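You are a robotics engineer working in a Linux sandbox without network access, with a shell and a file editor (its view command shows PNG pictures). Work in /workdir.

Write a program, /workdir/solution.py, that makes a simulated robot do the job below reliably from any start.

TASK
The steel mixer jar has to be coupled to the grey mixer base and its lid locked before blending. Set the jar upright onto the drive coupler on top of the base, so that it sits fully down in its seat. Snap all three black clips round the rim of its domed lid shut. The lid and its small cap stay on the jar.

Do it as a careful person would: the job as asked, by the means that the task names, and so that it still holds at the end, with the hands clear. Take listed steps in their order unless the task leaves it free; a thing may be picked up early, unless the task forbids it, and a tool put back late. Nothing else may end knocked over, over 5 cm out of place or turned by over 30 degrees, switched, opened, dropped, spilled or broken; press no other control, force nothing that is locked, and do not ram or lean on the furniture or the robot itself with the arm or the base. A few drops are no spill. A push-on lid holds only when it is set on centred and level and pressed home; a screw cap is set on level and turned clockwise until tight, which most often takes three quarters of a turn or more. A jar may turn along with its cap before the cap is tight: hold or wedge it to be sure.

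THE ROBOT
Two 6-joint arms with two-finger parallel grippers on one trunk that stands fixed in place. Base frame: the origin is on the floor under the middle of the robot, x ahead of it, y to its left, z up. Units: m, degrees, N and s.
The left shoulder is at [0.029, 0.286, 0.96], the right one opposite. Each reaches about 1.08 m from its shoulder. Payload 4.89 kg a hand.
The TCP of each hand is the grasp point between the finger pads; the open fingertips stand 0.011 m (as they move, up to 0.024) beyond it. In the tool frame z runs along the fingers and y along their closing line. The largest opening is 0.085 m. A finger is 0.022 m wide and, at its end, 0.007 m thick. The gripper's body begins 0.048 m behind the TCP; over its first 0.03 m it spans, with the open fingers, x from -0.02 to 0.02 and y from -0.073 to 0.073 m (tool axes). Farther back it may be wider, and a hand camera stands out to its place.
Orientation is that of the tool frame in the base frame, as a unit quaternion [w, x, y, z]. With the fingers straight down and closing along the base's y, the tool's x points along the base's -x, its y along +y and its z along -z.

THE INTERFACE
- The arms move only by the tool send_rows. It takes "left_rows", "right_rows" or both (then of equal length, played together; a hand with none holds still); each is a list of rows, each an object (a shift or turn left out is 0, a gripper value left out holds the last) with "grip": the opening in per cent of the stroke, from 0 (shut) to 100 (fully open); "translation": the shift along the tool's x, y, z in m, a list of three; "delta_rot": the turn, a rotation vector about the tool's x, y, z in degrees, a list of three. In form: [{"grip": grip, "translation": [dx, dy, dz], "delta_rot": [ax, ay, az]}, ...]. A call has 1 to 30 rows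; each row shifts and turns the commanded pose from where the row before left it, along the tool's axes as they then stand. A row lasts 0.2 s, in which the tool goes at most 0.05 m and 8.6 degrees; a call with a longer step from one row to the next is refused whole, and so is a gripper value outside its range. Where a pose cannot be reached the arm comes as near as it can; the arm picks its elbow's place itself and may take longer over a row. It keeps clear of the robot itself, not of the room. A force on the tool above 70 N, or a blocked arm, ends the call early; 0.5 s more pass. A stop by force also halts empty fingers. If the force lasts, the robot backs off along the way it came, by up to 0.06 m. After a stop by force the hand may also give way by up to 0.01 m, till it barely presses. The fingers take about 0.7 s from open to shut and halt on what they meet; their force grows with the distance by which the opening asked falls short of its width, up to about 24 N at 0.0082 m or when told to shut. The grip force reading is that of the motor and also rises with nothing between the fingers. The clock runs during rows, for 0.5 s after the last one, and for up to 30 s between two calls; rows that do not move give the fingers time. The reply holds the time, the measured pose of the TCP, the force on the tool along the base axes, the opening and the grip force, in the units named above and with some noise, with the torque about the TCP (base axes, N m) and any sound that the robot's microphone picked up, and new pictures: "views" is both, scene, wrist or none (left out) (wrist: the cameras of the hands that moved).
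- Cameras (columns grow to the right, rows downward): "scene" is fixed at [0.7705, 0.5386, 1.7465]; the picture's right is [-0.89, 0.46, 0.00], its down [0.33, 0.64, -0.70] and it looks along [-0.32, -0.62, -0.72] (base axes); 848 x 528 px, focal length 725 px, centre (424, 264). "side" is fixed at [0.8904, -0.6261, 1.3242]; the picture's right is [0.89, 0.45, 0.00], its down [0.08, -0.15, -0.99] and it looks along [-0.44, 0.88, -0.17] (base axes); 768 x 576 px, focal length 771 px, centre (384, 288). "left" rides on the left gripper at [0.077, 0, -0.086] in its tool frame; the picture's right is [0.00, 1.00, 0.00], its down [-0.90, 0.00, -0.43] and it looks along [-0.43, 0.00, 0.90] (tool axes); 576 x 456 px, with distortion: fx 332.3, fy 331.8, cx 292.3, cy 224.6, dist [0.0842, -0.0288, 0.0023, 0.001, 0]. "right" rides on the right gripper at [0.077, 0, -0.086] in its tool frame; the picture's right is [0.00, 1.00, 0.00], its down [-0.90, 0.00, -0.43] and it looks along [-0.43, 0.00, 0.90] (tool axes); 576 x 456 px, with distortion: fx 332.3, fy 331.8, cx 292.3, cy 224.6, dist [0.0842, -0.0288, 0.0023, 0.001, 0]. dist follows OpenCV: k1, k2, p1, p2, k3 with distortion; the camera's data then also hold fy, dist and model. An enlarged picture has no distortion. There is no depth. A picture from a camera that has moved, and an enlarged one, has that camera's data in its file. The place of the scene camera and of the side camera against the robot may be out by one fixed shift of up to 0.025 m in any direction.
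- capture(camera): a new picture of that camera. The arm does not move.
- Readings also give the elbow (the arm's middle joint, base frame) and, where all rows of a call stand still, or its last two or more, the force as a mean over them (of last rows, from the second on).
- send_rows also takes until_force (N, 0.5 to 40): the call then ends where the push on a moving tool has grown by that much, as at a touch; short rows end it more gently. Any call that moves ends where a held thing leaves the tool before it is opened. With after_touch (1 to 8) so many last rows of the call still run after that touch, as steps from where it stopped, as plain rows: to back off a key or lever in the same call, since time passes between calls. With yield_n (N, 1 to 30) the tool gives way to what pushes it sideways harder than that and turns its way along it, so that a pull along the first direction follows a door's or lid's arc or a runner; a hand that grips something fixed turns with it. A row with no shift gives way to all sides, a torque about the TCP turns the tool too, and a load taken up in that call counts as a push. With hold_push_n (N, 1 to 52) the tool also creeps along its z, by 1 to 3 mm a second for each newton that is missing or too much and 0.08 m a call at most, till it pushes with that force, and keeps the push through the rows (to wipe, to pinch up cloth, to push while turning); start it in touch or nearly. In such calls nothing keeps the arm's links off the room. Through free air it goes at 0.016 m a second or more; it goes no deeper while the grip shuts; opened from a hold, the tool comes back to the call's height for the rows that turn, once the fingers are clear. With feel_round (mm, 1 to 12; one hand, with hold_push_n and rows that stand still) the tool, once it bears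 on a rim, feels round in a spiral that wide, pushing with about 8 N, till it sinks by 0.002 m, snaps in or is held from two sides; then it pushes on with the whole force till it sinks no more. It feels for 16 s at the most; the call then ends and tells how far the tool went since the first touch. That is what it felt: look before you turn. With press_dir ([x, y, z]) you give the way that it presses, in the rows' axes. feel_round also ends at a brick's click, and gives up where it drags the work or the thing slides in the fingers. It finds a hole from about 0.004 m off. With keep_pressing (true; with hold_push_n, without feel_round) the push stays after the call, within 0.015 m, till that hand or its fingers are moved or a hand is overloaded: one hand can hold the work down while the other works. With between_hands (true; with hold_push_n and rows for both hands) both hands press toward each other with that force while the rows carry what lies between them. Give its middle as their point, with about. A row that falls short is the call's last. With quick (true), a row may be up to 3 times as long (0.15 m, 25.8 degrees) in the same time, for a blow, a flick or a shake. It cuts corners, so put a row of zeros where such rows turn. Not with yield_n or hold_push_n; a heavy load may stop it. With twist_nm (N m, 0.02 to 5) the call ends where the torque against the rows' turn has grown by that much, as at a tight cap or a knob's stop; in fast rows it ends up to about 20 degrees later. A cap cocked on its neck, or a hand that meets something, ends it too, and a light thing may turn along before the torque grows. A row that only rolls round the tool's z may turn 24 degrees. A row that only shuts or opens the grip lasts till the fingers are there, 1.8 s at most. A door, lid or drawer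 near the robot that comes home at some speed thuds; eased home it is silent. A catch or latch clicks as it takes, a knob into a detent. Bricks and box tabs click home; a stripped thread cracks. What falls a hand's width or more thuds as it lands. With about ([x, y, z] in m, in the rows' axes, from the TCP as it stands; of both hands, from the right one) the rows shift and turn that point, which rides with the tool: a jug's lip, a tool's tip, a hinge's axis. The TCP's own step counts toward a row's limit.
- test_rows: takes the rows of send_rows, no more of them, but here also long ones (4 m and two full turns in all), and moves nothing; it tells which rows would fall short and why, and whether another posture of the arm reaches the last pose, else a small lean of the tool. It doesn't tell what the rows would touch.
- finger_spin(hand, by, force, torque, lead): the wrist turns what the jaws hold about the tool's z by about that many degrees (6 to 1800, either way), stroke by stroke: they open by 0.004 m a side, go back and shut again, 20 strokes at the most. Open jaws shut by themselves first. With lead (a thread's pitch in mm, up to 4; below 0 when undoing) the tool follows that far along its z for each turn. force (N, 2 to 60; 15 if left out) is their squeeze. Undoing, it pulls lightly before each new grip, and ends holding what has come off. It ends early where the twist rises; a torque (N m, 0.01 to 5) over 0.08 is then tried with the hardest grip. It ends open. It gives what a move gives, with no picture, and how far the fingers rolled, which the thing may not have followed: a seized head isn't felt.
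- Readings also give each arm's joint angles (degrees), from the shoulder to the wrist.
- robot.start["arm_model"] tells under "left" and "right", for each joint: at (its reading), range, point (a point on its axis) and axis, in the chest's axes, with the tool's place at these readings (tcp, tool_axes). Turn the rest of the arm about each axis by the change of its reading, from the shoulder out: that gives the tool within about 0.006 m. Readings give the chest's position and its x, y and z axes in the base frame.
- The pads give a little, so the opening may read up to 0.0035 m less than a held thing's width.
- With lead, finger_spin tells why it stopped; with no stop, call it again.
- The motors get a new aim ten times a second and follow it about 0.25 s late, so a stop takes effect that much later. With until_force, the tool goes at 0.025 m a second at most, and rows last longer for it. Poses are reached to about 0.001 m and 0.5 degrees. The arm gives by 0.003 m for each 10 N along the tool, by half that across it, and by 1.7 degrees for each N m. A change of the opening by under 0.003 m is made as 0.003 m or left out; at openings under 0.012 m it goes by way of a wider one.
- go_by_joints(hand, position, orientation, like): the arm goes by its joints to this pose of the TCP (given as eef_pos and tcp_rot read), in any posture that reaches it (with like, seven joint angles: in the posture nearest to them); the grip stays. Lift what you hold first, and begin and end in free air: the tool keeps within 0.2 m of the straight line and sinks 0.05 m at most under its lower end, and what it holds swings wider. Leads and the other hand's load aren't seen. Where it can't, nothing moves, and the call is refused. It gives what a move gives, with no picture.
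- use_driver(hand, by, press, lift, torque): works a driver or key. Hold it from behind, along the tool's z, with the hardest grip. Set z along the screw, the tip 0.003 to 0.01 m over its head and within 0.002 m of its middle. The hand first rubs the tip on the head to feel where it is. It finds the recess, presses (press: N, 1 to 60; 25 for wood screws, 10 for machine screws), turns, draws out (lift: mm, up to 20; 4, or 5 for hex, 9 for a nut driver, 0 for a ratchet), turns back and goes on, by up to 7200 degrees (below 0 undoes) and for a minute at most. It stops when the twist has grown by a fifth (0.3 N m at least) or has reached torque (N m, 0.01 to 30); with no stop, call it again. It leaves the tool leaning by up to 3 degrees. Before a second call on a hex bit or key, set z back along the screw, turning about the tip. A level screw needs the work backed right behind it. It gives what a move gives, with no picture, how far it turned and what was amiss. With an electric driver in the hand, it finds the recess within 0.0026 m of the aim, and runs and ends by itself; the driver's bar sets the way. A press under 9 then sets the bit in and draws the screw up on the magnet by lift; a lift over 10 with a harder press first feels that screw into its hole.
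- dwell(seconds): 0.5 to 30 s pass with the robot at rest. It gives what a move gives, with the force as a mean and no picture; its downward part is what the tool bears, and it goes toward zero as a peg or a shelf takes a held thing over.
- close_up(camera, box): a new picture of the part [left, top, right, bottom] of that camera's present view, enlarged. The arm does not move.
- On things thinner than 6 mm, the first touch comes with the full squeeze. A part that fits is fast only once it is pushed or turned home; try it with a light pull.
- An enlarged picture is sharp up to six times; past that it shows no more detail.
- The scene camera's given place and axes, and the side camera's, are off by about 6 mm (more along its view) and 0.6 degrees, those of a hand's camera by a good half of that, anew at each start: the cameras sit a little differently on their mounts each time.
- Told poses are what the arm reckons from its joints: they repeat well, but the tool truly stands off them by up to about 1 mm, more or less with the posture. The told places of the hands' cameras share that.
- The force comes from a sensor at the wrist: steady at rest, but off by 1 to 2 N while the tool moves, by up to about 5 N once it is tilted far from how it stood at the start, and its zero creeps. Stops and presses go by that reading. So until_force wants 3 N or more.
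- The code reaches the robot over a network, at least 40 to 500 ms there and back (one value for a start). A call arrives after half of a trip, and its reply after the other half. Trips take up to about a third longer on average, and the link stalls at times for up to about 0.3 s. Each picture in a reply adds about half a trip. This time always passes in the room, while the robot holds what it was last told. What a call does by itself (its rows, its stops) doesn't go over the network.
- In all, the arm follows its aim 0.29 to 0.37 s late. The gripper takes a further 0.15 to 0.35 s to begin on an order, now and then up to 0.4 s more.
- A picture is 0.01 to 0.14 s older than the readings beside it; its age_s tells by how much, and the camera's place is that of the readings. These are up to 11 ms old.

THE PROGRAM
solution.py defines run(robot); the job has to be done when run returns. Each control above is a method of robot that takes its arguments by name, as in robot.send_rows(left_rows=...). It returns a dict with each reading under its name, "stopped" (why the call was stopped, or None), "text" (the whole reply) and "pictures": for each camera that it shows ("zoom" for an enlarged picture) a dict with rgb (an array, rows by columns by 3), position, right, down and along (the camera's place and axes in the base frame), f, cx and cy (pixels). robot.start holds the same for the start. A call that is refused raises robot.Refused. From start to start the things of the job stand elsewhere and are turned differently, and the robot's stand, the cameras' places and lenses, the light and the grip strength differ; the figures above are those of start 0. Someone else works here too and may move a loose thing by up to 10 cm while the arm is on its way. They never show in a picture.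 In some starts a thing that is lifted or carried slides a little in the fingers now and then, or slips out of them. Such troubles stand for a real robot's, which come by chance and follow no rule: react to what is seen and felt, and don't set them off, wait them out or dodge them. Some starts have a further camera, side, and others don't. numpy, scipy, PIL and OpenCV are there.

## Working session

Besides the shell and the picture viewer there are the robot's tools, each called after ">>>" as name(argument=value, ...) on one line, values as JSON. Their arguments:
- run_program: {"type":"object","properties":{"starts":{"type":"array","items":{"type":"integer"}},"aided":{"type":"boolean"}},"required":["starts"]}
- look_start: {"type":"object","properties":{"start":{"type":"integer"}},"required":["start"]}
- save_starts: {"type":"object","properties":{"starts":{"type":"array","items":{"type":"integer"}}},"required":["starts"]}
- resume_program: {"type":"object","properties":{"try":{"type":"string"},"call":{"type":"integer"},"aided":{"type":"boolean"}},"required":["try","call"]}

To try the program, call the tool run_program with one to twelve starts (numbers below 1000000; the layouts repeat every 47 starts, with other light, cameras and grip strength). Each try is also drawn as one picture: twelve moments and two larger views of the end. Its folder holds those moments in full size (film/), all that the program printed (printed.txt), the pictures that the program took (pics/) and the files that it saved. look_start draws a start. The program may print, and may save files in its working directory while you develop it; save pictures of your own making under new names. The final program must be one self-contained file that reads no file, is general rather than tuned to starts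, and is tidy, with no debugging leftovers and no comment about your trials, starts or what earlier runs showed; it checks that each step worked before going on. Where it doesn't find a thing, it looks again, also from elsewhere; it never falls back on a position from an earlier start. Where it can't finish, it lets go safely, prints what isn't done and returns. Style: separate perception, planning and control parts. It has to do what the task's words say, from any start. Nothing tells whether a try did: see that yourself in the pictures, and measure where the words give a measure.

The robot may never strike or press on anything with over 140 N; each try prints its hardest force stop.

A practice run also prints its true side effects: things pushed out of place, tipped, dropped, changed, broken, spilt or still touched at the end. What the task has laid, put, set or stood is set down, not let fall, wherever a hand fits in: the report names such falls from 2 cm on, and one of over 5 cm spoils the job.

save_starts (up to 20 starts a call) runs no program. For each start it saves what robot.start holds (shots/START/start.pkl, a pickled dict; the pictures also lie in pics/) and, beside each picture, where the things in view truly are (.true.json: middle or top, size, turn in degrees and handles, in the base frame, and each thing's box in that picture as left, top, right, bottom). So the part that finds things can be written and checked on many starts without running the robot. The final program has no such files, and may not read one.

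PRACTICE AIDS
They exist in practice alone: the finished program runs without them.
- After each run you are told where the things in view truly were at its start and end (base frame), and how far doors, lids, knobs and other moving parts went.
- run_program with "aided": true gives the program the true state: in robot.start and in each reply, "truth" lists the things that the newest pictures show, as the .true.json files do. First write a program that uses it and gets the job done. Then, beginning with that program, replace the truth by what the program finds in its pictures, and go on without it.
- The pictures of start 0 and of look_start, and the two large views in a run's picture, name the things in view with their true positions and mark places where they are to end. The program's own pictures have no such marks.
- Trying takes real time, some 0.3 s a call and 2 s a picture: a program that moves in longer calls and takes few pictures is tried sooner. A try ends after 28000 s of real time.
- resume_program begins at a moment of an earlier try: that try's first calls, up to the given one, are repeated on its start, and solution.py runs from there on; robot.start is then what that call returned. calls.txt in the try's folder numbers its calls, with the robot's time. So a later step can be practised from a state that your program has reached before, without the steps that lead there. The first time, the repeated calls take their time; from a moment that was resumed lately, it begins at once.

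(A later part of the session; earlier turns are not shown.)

>>> run_program(starts=[36,37,38,39,40,41,42,43,44,45,46])

```text
start 36: the program ran to its end; ended at 231 s after 80 calls; force stops 0; side effects: none; picture: runs/031_start36/film.png
truly, at the start (base frame, m): steel mixer jar middle [0.464, -0.008, 0.986], turned 94.0 degrees; mixer jar seat top [0.8, 0.2, 1.08], turned -90.0 degrees; lid clip middle [0.435, -0.098, 1.094], turned to 95.0 degrees (shut 0.0, open 95.0); lid clip middle [0.544, -0.01, 1.094], turned to 95.0 degrees (shut 0.0, open 95.0); lid clip middle [0.415, 0.039, 1.094], turned to 95.0 degrees (shut 0.0, open 95.0); small feed cap middle [0.465, -0.024, 1.165], turned 94.0 degrees; domed lid middle [0.465, -0.024, 1.111], turned 94.0 degrees; overload reset button middle [0.745, 0.139, 1.032], slid to -0.0 (shut 0.0, open 0.003); speed dial middle [0.712, 0.153, 0.97], turned to 0.0 degrees (shut 0.0, open 120.0); drive coupler middle [0.8, 0.2, 1.075], turned to -0.0 degrees (shut 0.0, open 360.0)
truly, at the end (base frame, m): steel mixer jar middle [0.814, 0.209, 1.166], turned 36.0 degrees; mixer jar seat top [0.8, 0.2, 1.08], turned -90.0 degrees; lid clip middle [0.721, 0.187, 1.259], turned to -0.0 degrees (shut 0.0, open 95.0); lid clip middle [0.854, 0.14, 1.259], turned to -0.0 degrees (shut 0.0, open 95.0); lid clip middle [0.828, 0.275, 1.259], turned to -0.0 degrees (shut 0.0, open 95.0)
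truly, parts that move: lid clip turns from 0 (shut) to 95 (open) degrees: 95 at the start, 95 to 95 on the way, 95 at the end; lid clip turns from 0 (shut) to 95 (open) degrees: 95 at the start, 95 to 95 on the way, 95 at the end; lid clip turns from 0 (shut) to 95 (open) degrees: 95 at the start, 95 to 95 on the way, 95 at the end; overload reset button slides from 0 (shut) to 3 (open) mm: -0 at the start, -0 to -0 on the way, -0 at the end; speed dial turns from 0 (shut) to 120 (open) degrees: 0 at the start, 0 to 0 on the way, -0 at the end; drive coupler turns from 0 (shut) to 360 (open) degrees: -0 at the start, -0 to 3.7 on the way, 2.2 at the end; top drawer slides from 0 (shut) to 475 (open) mm: 0 at the start, 0 to 0 on the way, 0 at the end; lid clip turns from 0 (shut) to 95 (open) degrees: 95 at the start, 95 to 95 on the way, 95 at the end

start 37: the program ran to its end; ended at 196 s after 70 calls; force stops 0; side effects: none; picture: runs/031_start37/film.png
truly, at the start (base frame, m): steel mixer jar middle [0.486, 0.01, 0.986], turned -17.0 degrees; mixer jar seat top [0.8, 0.1, 1.08], turned -90.0 degrees; lid clip middle [0.413, 0.07, 1.094], turned to 95.0 degrees (shut 0.0, open 95.0); lid clip middle [0.456, -0.064, 1.094], turned to 95.0 degrees (shut 0.0, open 95.0); lid clip middle [0.548, 0.039, 1.094], turned to 95.0 degrees (shut 0.0, open 95.0); small feed cap middle [0.471, 0.015, 1.165], turned -17.0 degrees; domed lid middle [0.471, 0.015, 1.111], turned -17.0 degrees
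truly, at the end (base frame, m): steel mixer jar middle [0.816, 0.103, 1.166], turned 9.0 degrees; mixer jar seat top [0.8, 0.1, 1.08], turned -90.0 degrees; lid clip middle [0.723, 0.125, 1.259], turned to -0.0 degrees (shut 0.0, open 95.0); lid clip middle [0.821, 0.023, 1.259], turned to -0.0 degrees (shut 0.0, open 95.0); lid clip middle [0.859, 0.156, 1.259], turned to -0.0 degrees (shut 0.0, open 95.0)
truly, parts that move: lid clip turns from 0 (shut) to 95 (open) degrees: 95 at the start, 95 to 95 on the way, 95 at the end; lid clip turns from 0 (shut) to 95 (open) degrees: 95 at the start, 95 to 95 on the way, 95 at the end; lid clip turns from 0 (shut) to 95 (open) degrees: 95 at the start, 95 to 95 on the way, 95 at the end; drive coupler turns from 0 (shut) to 360 (open) degrees: -0 at the start, -13 to 17.8 on the way, 9 at the end; overload reset button slides from 0 (shut) to 3 (open) mm: -0 at the start, -0 to -0 on the way, -0 at the end; speed dial turns from 0 (shut) to 120 (open) degrees: 0 at the start, 0 to 0 on the way, -0 at the end; lid clip turns from 0 (shut) to 95 (open) degrees: 95 at the start, 95 to 95 on the way, 95 at the end; lid clip turns from 0 (shut) to 95 (open) degrees: 95 at the start, 95 to 95 on the way, 95 at the end

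start 38: the program ran to its end; ended at 243 s after 86 calls; force stops 0; side effects: none; picture: runs/031_start38/film.png
truly, at the start (base frame, m): steel mixer jar middle [0.476, 0.015, 0.986], turned -63.0 degrees; mixer jar seat top [0.75, 0.2, 1.08], turned -90.0 degrees; lid clip middle [0.468, 0.109, 1.094], turned to 95.0 degrees (shut 0.0, open 95.0); lid clip middle [0.402, -0.015, 1.094], turned to 95.0 degrees (shut 0.0, open 95.0); lid clip middle [0.539, -0.01, 1.094], turned to 95.0 degrees (shut 0.0, open 95.0); small feed cap middle [0.469, 0.029, 1.165], turned -63.0 degrees; domed lid middle [0.469, 0.029, 1.111], turned -63.0 degrees; overload reset button middle [0.695, 0.139, 1.032], slid to -0.0 (shut 0.0, open 0.003)
truly, at the end (base frame, m): steel mixer jar middle [0.766, 0.202, 1.166], turned 6.0 degrees; mixer jar seat top [0.75, 0.2, 1.08], turned -90.0 degrees; lid clip middle [0.674, 0.228, 1.259], turned to -0.0 degrees (shut 0.0, open 95.0); lid clip middle [0.767, 0.122, 1.259], turned to -0.0 degrees (shut 0.0, open 95.0); lid clip middle [0.811, 0.252, 1.259], turned to -0.0 degrees (shut 0.0, open 95.0)
truly, parts that move: lid clip turns from 0 (shut) to 95 (open) degrees: 95 at the start, 95 to 95 on the way, 95 at the end; lid clip turns from 0 (shut) to 95 (open) degrees: 95 at the start, 95 to 95 on the way, 95 at the end; lid clip turns from 0 (shut) to 95 (open) degrees: 95 at the start, 95 to 95 on the way, 95 at the end; overload reset button slides from 0 (shut) to 3 (open) mm: -0 at the start, -0 to -0 on the way, -0 at the end; drive coupler turns from 0 (shut) to 360 (open) degrees: -0 at the start, -0 to 27.9 on the way, 14.9 at the end; speed dial turns from 0 (shut) to 120 (open) degrees: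 0 at the start, 0 to 0 on the way, -0 at the end; lid clip turns from 0 (shut) to 95 (open) degrees: 95 at the start, 95 to 95 on the way, 95 at the end; lid clip turns from 0 (shut) to 95 (open) degrees: 95 at the start, 95 to 95 on the way, 95 at the end

start 39: the program ran to its end; ended at 215 s after 80 calls; force stops 0; side effects: none; picture: runs/031_start39/film.png
truly, at the start (base frame, m): steel mixer jar middle [0.517, 0.183, 0.986], turned -144.0 degrees; mixer jar seat top [0.8, 0.2, 1.08], turned -90.0 degrees; lid clip middle [0.609, 0.206, 1.094], turned to 95.0 degrees (shut 0.0, open 95.0); lid clip middle [0.476, 0.251, 1.094], turned to 95.0 degrees (shut 0.0, open 95.0); lid clip middle [0.503, 0.116, 1.094], turned to 95.0 degrees (shut 0.0, open 95.0); small feed cap middle [0.53, 0.192, 1.165], turned -144.0 degrees; domed lid middle [0.53, 0.192, 1.111], turned -144.0 degrees; overload reset button middle [0.745, 0.139, 1.032], slid to -0.0 (shut 0.0, open 0.003)
truly, at the end (base frame, m): steel mixer jar middle [0.786, 0.208, 1.166], turned 154.0 degrees; mixer jar seat top [0.8, 0.2, 1.08], turned -90.0 degrees; lid clip middle [0.849, 0.137, 1.259], turned to -0.0 degrees (shut 0.0, open 95.0); lid clip middle [0.827, 0.276, 1.259], turned to -0.0 degrees (shut 0.0, open 95.0); lid clip middle [0.721, 0.189, 1.259], turned to -0.0 degrees (shut 0.0, open 95.0)
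truly, parts that move: lid clip turns from 0 (shut) to 95 (open) degrees: 95 at the start, 95 to 95 on the way, 95 at the end; lid clip turns from 0 (shut) to 95 (open) degrees: 95 at the start, 95 to 95 on the way, 95 at the end; lid clip turns from 0 (shut) to 95 (open) degrees: 95 at the start, 95 to 95 on the way, 95 at the end; overload reset button slides from 0 (shut) to 3 (open) mm: -0 at the start, -0 to -0 on the way, -0 at the end; drive coupler turns from 0 (shut) to 360 (open) degrees: -0 at the start, -2.4 to -0 on the way, -2.4 at the end; speed dial turns from 0 (shut) to 120 (open) degrees: 0 at the start, 0 to 0 on the way, 0 at the end; top drawer slides from 0 (shut) to 475 (open) mm: 0 at the start, 0 to 0 on the way, 0 at the end; lid clip turns from 0 (shut) to 95 (open) degrees: 95 at the start, 95 to 95 on the way, 95 at the end

start 40: the program ran to its end; ended at 199 s after 63 calls; force stops 0; side effects: none; picture: runs/031_start40/film.png
truly, at the start (base frame, m): steel mixer jar middle [0.471, -0.141, 0.986], turned -2.0 degrees; mixer jar seat top [0.8, 0.15, 1.08], turned -90.0 degrees; lid clip middle [0.384, -0.102, 1.094], turned to 95.0 degrees (shut 0.0, open 95.0); lid clip middle [0.461, -0.22, 1.094], turned to 95.0 degrees (shut 0.0, open 95.0); lid clip middle [0.523, -0.097, 1.094], turned to 95.0 degrees (shut 0.0, open 95.0); small feed cap middle [0.455, -0.14, 1.165], turned -2.0 degrees; domed lid middle [0.455, -0.14, 1.111], turned -2.0 degrees
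truly, at the end (base frame, m): steel mixer jar middle [0.815, 0.15, 1.166], turned 6.0 degrees; lid clip middle [0.724, 0.176, 1.259], turned to -0.0 degrees (shut 0.0, open 95.0); lid clip middle [0.817, 0.07, 1.259], turned to -0.0 degrees (shut 0.0, open 95.0); lid clip middle [0.861, 0.2, 1.259], turned to -0.0 degrees (shut 0.0, open 95.0)
truly, parts that move: lid clip turns from 0 (shut) to 95 (open) degrees: 95 at the start, 95 to 95 on the way, 95 at the end; lid clip turns from 0 (shut) to 95 (open) degrees: 95 at the start, 95 to 95 on the way, 95 at the end; lid clip turns from 0 (shut) to 95 (open) degrees: 95 at the start, 95 to 95 on the way, 95 at the end; drive coupler turns from 0 (shut) to 360 (open) degrees: -0 at the start, -9.1 to -0 on the way, -7.4 at the end; overload reset button slides from 0 (shut) to 3 (open) mm: -0 at the start, -0 to -0 on the way, -0 at the end; speed dial turns from 0 (shut) to 120 (open) degrees: 0 at the start, 0 to 0 on the way, 0 at the end; lid clip turns from 0 (shut) to 95 (open) degrees: 95 at the start, 95 to 95 on the way, 95 at the end; lid clip turns from 0 (shut) to 95 (open) degrees: 95 at the start, 95 to 95 on the way, 95 at the end

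start 41: the program ran to its end; ended at 185 s after 63 calls; force stops 0; side effects: none; picture: runs/031_start41/film.png
truly, at the start (base frame, m): steel mixer jar middle [0.46, -0.061, 0.986], turned 10.0 degrees; mixer jar seat top [0.75, 0.2, 1.08], turned -90.0 degrees; lid clip middle [0.367, -0.042, 1.094], turned to 95.0 degrees (shut 0.0, open 95.0); lid clip middle [0.467, -0.141, 1.094], turned to 95.0 degrees (shut 0.0, open 95.0); lid clip middle [0.501, -0.007, 1.094], turned to 95.0 degrees (shut 0.0, open 95.0); small feed cap middle [0.444, -0.064, 1.165], turned 10.0 degrees; domed lid middle [0.444, -0.064, 1.111], turned 10.0 degrees; overload reset button middle [0.695, 0.139, 1.032], slid to -0.0 (shut 0.0, open 0.003); ramekin middle [0.655, -0.195, 0.923], turned -90.0 degrees; speed dial middle [0.662, 0.153, 0.97], turned to 0.0 degrees (shut 0.0, open 120.0); peeled garlic clove middle [0.653, -0.097, 0.912], turned -104.0 degrees; peeled garlic clove middle [0.647, -0.076, 0.912], turned -167.0 degrees; lemon juice jug middle [0.665, -0.355, 0.94], turned 110.0 degrees; peeled garlic clove middle [0.668, -0.101, 0.913], turned -41.0 degrees; drive coupler middle [0.75, 0.2, 1.075], turned to -0.0 degrees (shut 0.0, open 360.0); dip dish middle [0.665, -0.085, 0.913], turned -90.0 degrees
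truly, at the end (base frame, m): steel mixer jar middle [0.766, 0.202, 1.166], turned 10.0 degrees; mixer jar seat top [0.75, 0.2, 1.08], turned -90.0 degrees; lid clip middle [0.673, 0.221, 1.259], turned to -0.0 degrees (shut 0.0, open 95.0); lid clip middle [0.773, 0.122, 1.259], turned to -0.0 degrees (shut 0.0, open 95.0); lid clip middle [0.808, 0.256, 1.259], turned to -0.0 degrees (shut 0.0, open 95.0)
truly, parts that move: lid clip turns from 0 (shut) to 95 (open) degrees: 95 at the start, 95 to 95 on the way, 95 at the end; lid clip turns from 0 (shut) to 95 (open) degrees: 95 at the start, 95 to 95 on the way, 95 at the end; lid clip turns from 0 (shut) to 95 (open) degrees: 95 at the start, 95 to 95 on the way, 95 at the end; overload reset button slides from 0 (shut) to 3 (open) mm: -0 at the start, -0 to -0 on the way, -0 at the end; speed dial turns from 0 (shut) to 120 (open) degrees: 0 at the start, 0 to 0 on the way, -0 at the end; drive coupler turns from 0 (shut) to 360 (open) degrees: -0 at the start, -7.9 to -0 on the way, -5.8 at the end; lid clip turns from 0 (shut) to 95 (open) degrees: 95 at the start, 95 to 95 on the way, 95 at the end; lid clip turns from 0 (shut) to 95 (open) degrees: 95 at the start, 95 to 95 on the way, 95 at the end

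start 42: the program ran to its end; ended at 227 s after 85 calls; force stops 0; side effects: none; picture: runs/031_start42/film.png
truly, at the start (base frame, m): steel mixer jar middle [0.474, -0.248, 0.986], turned -154.0 degrees; mixer jar seat top [0.75, 0.15, 1.08], turned -90.0 degrees; lid clip middle [0.568, -0.242, 1.094], turned to 95.0 degrees (shut 0.0, open 95.0); lid clip middle [0.445, -0.173, 1.094], turned to 95.0 degrees (shut 0.0, open 95.0); lid clip middle [0.448, -0.311, 1.094], turned to 95.0 degrees (shut 0.0, open 95.0); small feed cap middle [0.488, -0.241, 1.165], turned -154.0 degrees; domed lid middle [0.488, -0.241, 1.111], turned -154.0 degrees; overload reset button middle [0.696, 0.089, 1.032], slid to -0.0 (shut 0.0, open 0.003); speed dial middle [0.662, 0.103, 0.97], turned to 0.0 degrees (shut 0.0, open 120.0); drive coupler middle [0.75, 0.15, 1.075], turned to -0.0 degrees (shut 0.0, open 360.0); small glass middle [0.665, -0.025, 0.931], turned -90.0 degrees; oil bottle cap middle [0.77, -0.515, 1.113], turned -80.0 degrees
truly, at the end (base frame, m): steel mixer jar middle [0.734, 0.152, 1.166], turned 169.0 degrees; mixer jar seat top [0.75, 0.15, 1.08], turned -90.0 degrees; lid clip middle [0.814, 0.101, 1.259], turned to -0.0 degrees (shut 0.0, open 95.0); lid clip middle [0.755, 0.229, 1.259], turned to -0.0 degrees (shut 0.0, open 95.0); lid clip middle [0.676, 0.116, 1.259], turned to -0.0 degrees (shut 0.0, open 95.0)
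truly, parts that move: lid clip turns from 0 (shut) to 95 (open) degrees: 95 at the start, 95 to 95 on the way, 95 at the end; lid clip turns from 0 (shut) to 95 (open) degrees: 95 at the start, 95 to 95 on the way, 95 at the end; lid clip turns from 0 (shut) to 95 (open) degrees: 95 at the start, 95 to 95 on the way, 95 at the end; overload reset button slides from 0 (shut) to 3 (open) mm: -0 at the start, -0 to -0 on the way, -0 at the end; speed dial turns from 0 (shut) to 120 (open) degrees: 0 at the start, 0 to 0 on the way, -0 at the end; drive coupler turns from 0 (shut) to 360 (open) degrees: -0 at the start, -0 to 11.8 on the way, 11.8 at the end; lid clip turns from 0 (shut) to 95 (open) degrees: 95 at the start, 95 to 95 on the way, 95 at the end; lid clip turns from 0 (shut) to 95 (open) degrees: 95 at the start, 95 to 95 on the way, 95 at the end

start 43: the program ran to its end; ended at 246 s after 85 calls; force stops 0; side effects: none; picture: runs/031_start43/film.png
truly, at the start (base frame, m): steel mixer jar middle [0.431, -0.101, 0.986], turned -81.0 degrees; mixer jar seat top [0.75, 0.15, 1.08], turned -90.0 degrees; lid clip middle [0.451, -0.008, 1.094], turned to 95.0 degrees (shut 0.0, open 95.0); lid clip middle [0.351, -0.107, 1.094], turned to 95.0 degrees (shut 0.0, open 95.0); lid clip middle [0.484, -0.143, 1.094], turned to 95.0 degrees (shut 0.0, open 95.0); small feed cap middle [0.428, -0.085, 1.165], turned -81.0 degrees; domed lid middle [0.428, -0.085, 1.111], turned -81.0 degrees; overload reset button middle [0.696, 0.089, 1.032], slid to -0.0 (shut 0.0, open 0.003); speed dial middle [0.662, 0.103, 0.97], turned to 0.0 degrees (shut 0.0, open 120.0); drive coupler middle [0.75, 0.15, 1.075], turned to -0.0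 degrees (shut 0.0, open 360.0)
truly, at the end (base frame, m): steel mixer jar middle [0.765, 0.15, 1.166], turned 5.0 degrees; lid clip middle [0.675, 0.178, 1.259], turned to -0.0 degrees (shut 0.0, open 95.0); lid clip middle [0.765, 0.07, 1.259], turned to -0.0 degrees (shut 0.0, open 95.0); lid clip middle [0.812, 0.2, 1.259], turned to -0.0 degrees (shut 0.0, open 95.0)
truly, parts that move: lid clip turns from 0 (shut) to 95 (open) degrees: 95 at the start, 95 to 95 on the way, 95 at the end; lid clip turns from 0 (shut) to 95 (open) degrees: 95 at the start, 95 to 95 on the way, 95 at the end; lid clip turns from 0 (shut) to 95 (open) degrees: 95 at the start, 95 to 95 on the way, 95 at the end; overload reset button slides from 0 (shut) to 3 (open) mm: -0 at the start, -0 to -0 on the way, -0 at the end; speed dial turns from 0 (shut) to 120 (open) degrees: 0 at the start, 0 to 0 on the way, 0 at the end; drive coupler turns from 0 (shut) to 360 (open) degrees: -0 at the start, -2 to 6.8 on the way, 6.8 at the end; lid clip turns from 0 (shut) to 95 (open) degrees: 95 at the start, 95 to 95 on the way, 95 at the end; lid clip turns from 0 (shut) to 95 (open) degrees: 95 at the start, 95 to 95 on the way, 95 at the end

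start 44: the program ran to its end; ended at 240 s after 87 calls; force stops 0; side effects: none; picture: runs/031_start44/film.png
truly, at the start (base frame, m): steel mixer jar middle [0.409, -0.11, 0.986], turned -129.0 degrees; mixer jar seat top [0.7, 0.15, 1.08], turned -90.0 degrees; lid clip middle [0.491, -0.063, 1.094], turned to 95.0 degrees (shut 0.0, open 95.0); lid clip middle [0.351, -0.054, 1.094], turned to 95.0 degrees (shut 0.0, open 95.0); lid clip middle [0.413, -0.177, 1.094], turned to 95.0 degrees (shut 0.0, open 95.0); small feed cap middle [0.419, -0.097, 1.165], turned -129.0 degrees; domed lid middle [0.419, -0.097, 1.111], turned -129.0 degrees; overload reset button middle [0.646, 0.089, 1.032], slid to -0.0 (shut 0.0, open 0.003); drive coupler middle [0.7, 0.15, 1.075], turned to -0.0 degrees (shut 0.0, open 360.0); speed dial middle [0.612, 0.103, 0.97], turned to 0.0 degrees (shut 0.0, open 120.0); mixer grinder middle [0.7, 0.15, 0.998], turned -90.0 degrees; small glass middle [0.615, -0.025, 0.931], turned -90.0 degrees
truly, at the end (base frame, m): steel mixer jar middle [0.684, 0.153, 1.166], turned 171.0 degrees; mixer jar seat top [0.7, 0.15, 1.08], turned -90.0 degrees; lid clip middle [0.765, 0.104, 1.259], turned to -0.0 degrees (shut 0.0, open 95.0); lid clip middle [0.703, 0.231, 1.259], turned to -0.0 degrees (shut 0.0, open 95.0); lid clip middle [0.627, 0.116, 1.259], turned to -0.0 degrees (shut 0.0, open 95.0)
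truly, parts that move: lid clip turns from 0 (shut) to 95 (open) degrees: 95 at the start, 95 to 95 on the way, 95 at the end; lid clip turns from 0 (shut) to 95 (open) degrees: 95 at the start, 95 to 95 on the way, 95 at the end; lid clip turns from 0 (shut) to 95 (open) degrees: 95 at the start, 95 to 95 on the way, 95 at the end; overload reset button slides from 0 (shut) to 3 (open) mm: -0 at the start, -0 to -0 on the way, -0 at the end; drive coupler turns from 0 (shut) to 360 (open) degrees: -0 at the start, -45.3 to -0 on the way, -34.3 at the end; speed dial turns from 0 (shut) to 120 (open) degrees: 0 at the start, 0 to 0 on the way, 0 at the end; lid clip turns from 0 (shut) to 95 (open) degrees: 95 at the start, 95 to 95 on the way, 95 at the end; lid clip turns from 0 (shut) to 95 (open) degrees: 95 at the start, 95 to 95 on the way, 95 at the end

start 45: the program ran to its end; ended at 224 s after 81 calls; force stops 0; side effects: none; picture: runs/031_start45/film.png
truly, at the start (base frame, m): steel mixer jar middle [0.527, -0.113, 0.986], turned 94.0 degrees; mixer jar seat top [0.8, 0.2, 1.08], turned -90.0 degrees; lid clip middle [0.498, -0.203, 1.094], turned to 95.0 degrees (shut 0.0, open 95.0); lid clip middle [0.607, -0.114, 1.094], turned to 95.0 degrees (shut 0.0, open 95.0); lid clip middle [0.478, -0.066, 1.094], turned to 95.0 degrees (shut 0.0, open 95.0); small feed cap middle [0.528, -0.129, 1.165], turned 94.0 degrees; domed lid middle [0.528, -0.129, 1.111], turned 94.0 degrees
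truly, at the end (base frame, m): steel mixer jar middle [0.812, 0.208, 1.166], turned 33.0 degrees; lid clip middle [0.719, 0.19, 1.259], turned to -0.0 degrees (shut 0.0, open 95.0); lid clip middle [0.85, 0.137, 1.259], turned to -0.0 degrees (shut 0.0, open 95.0); lid clip middle [0.83, 0.274, 1.259], turned to -0.0 degrees (shut 0.0, open 95.0)
truly, parts that move: lid clip turns from 0 (shut) to 95 (open) degrees: 95 at the start, 95 to 95 on the way, 95 at the end; lid clip turns from 0 (shut) to 95 (open) degrees: 95 at the start, 95 to 95 on the way, 95 at the end; lid clip turns from 0 (shut) to 95 (open) degrees: 95 at the start, 95 to 95 on the way, 95 at the end; drive coupler turns from 0 (shut) to 360 (open) degrees: -0 at the start, -0 to 5.2 on the way, 0.7 at the end; overload reset button slides from 0 (shut) to 3 (open) mm: -0 at the start, -0 to -0 on the way, -0 at the end; speed dial turns from 0 (shut) to 120 (open) degrees: 0 at the start, 0 to 0 on the way, -0 at the end; lid clip turns from 0 (shut) to 95 (open) degrees: 95 at the start, 95 to 95 on the way, 95 at the end; lid clip turns from 0 (shut) to 95 (open) degrees: 95 at the start, 95 to 95 on the way, 95 at the end

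start 46: the program ran to its end; ended at 222 s after 80 calls; force stops 0; side effects: none; picture: runs/031_start46/film.png
truly, at the start (base frame, m): steel mixer jar middle [0.555, 0.151, 0.986], turned 71.0 degrees; mixer jar seat top [0.8, 0.2, 1.08], turned -90.0 degrees; lid clip middle [0.494, 0.079, 1.094], turned to 95.0 degrees (shut 0.0, open 95.0); lid clip middle [0.628, 0.119, 1.094], turned to 95.0 degrees (shut 0.0, open 95.0); lid clip middle [0.528, 0.213, 1.094], turned to 95.0 degrees (shut 0.0, open 95.0); small feed cap middle [0.55, 0.136, 1.165], turned 71.0 degrees; domed lid middle [0.55, 0.136, 1.111], turned 71.0 degrees
truly, at the end (base frame, m): steel mixer jar middle [0.812, 0.21, 1.166], turned 34.0 degrees; mixer jar seat top [0.8, 0.2, 1.08], turned -90.0 degrees; lid clip middle [0.72, 0.189, 1.259], turned to -0.0 degrees (shut 0.0, open 95.0); lid clip middle [0.852, 0.14, 1.259], turned to -0.0 degrees (shut 0.0, open 95.0); lid clip middle [0.828, 0.276, 1.259], turned to -0.0 degrees (shut 0.0, open 95.0)
truly, parts that move: lid clip turns from 0 (shut) to 95 (open) degrees: 95 at the start, 95 to 95 on the way, 95 at the end; lid clip turns from 0 (shut) to 95 (open) degrees: 95 at the start, 95 to 95 on the way, 95 at the end; lid clip turns from 0 (shut) to 95 (open) degrees: 95 at the start, 95 to 95 on the way, 95 at the end; drive coupler turns from 0 (shut) to 360 (open) degrees: -0 at the start, -0 to 2.1 on the way, 2.1 at the end; overload reset button slides from 0 (shut) to 3 (open) mm: -0 at the start, -0 to -0 on the way, -0 at the end; speed dial turns from 0 (shut) to 120 (open) degrees: 0 at the start, 0 to 0 on the way, 0 at the end; top drawer slides from 0 (shut) to 475 (open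) mm: 0 at the start, 0 to 0 on the way, 0 at the end; lid clip turns from 0 (shut) to 95 (open) degrees: 95 at the start, 95 to 95 on the way, 95 at the end
```

View /workdir/runs/031_start44/film.png

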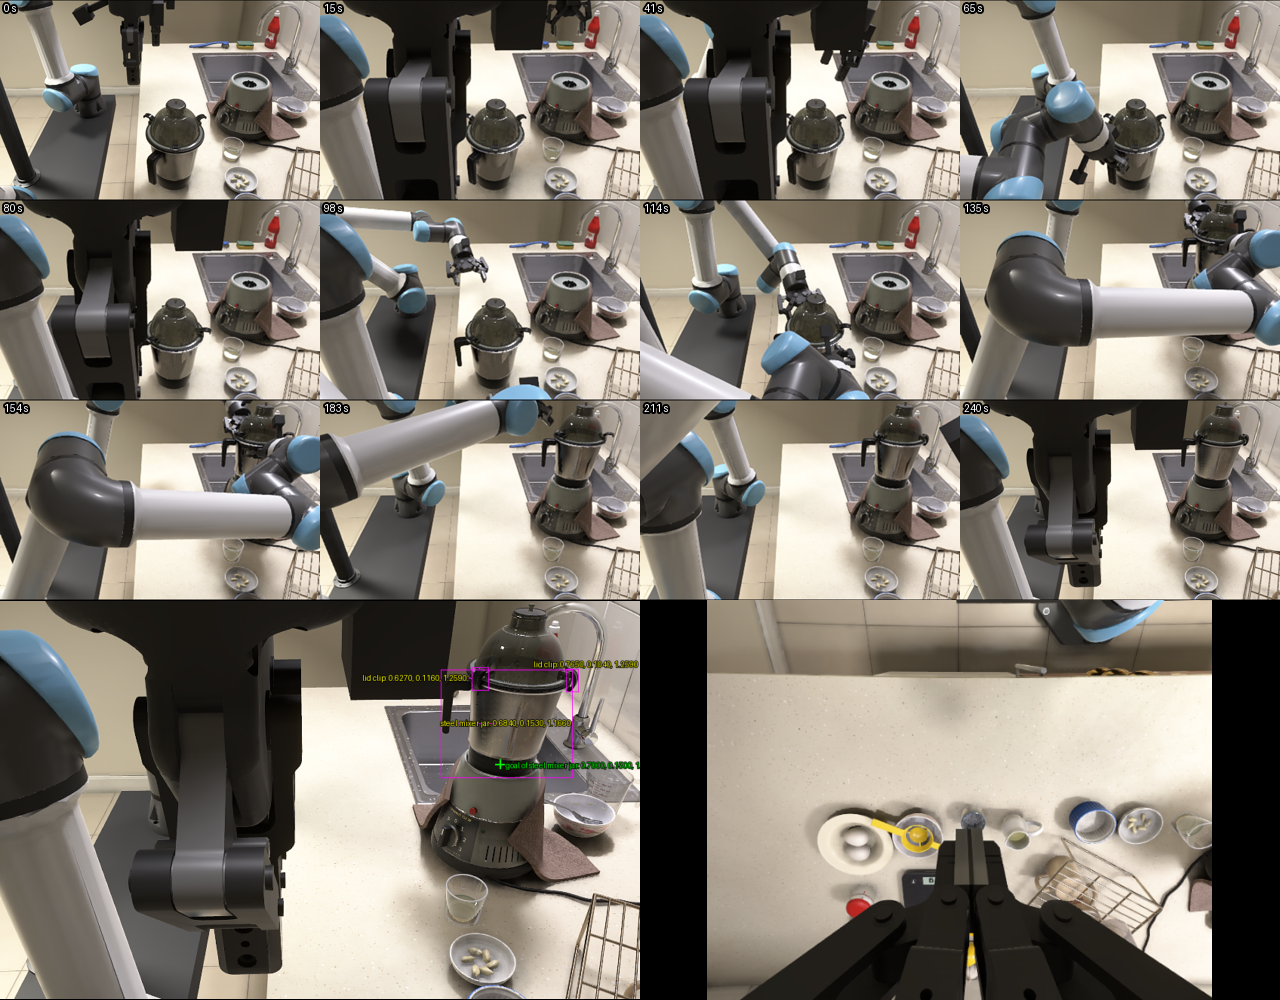

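```bash
cd /workdir && grep -n -i -E "spy|FAULT|pickle" solution.py; cat runs/031_*/printed.txt | wc -c; python3 -c "print([l+47*(300+7*i) for i,l in enumerate((34,2,4,6,7,12,14,17,21,25,27,28))])"
```

```text
832:                rows.setdefault(f"{side}_rows", []).append({"translation": shift.tolist(), "delta_rot": turn.tolist()})
0
[14134, 14431, 14762, 15093, 15423, 15757, 16088, 16420, 16753, 17086, 17417, 17747]
```

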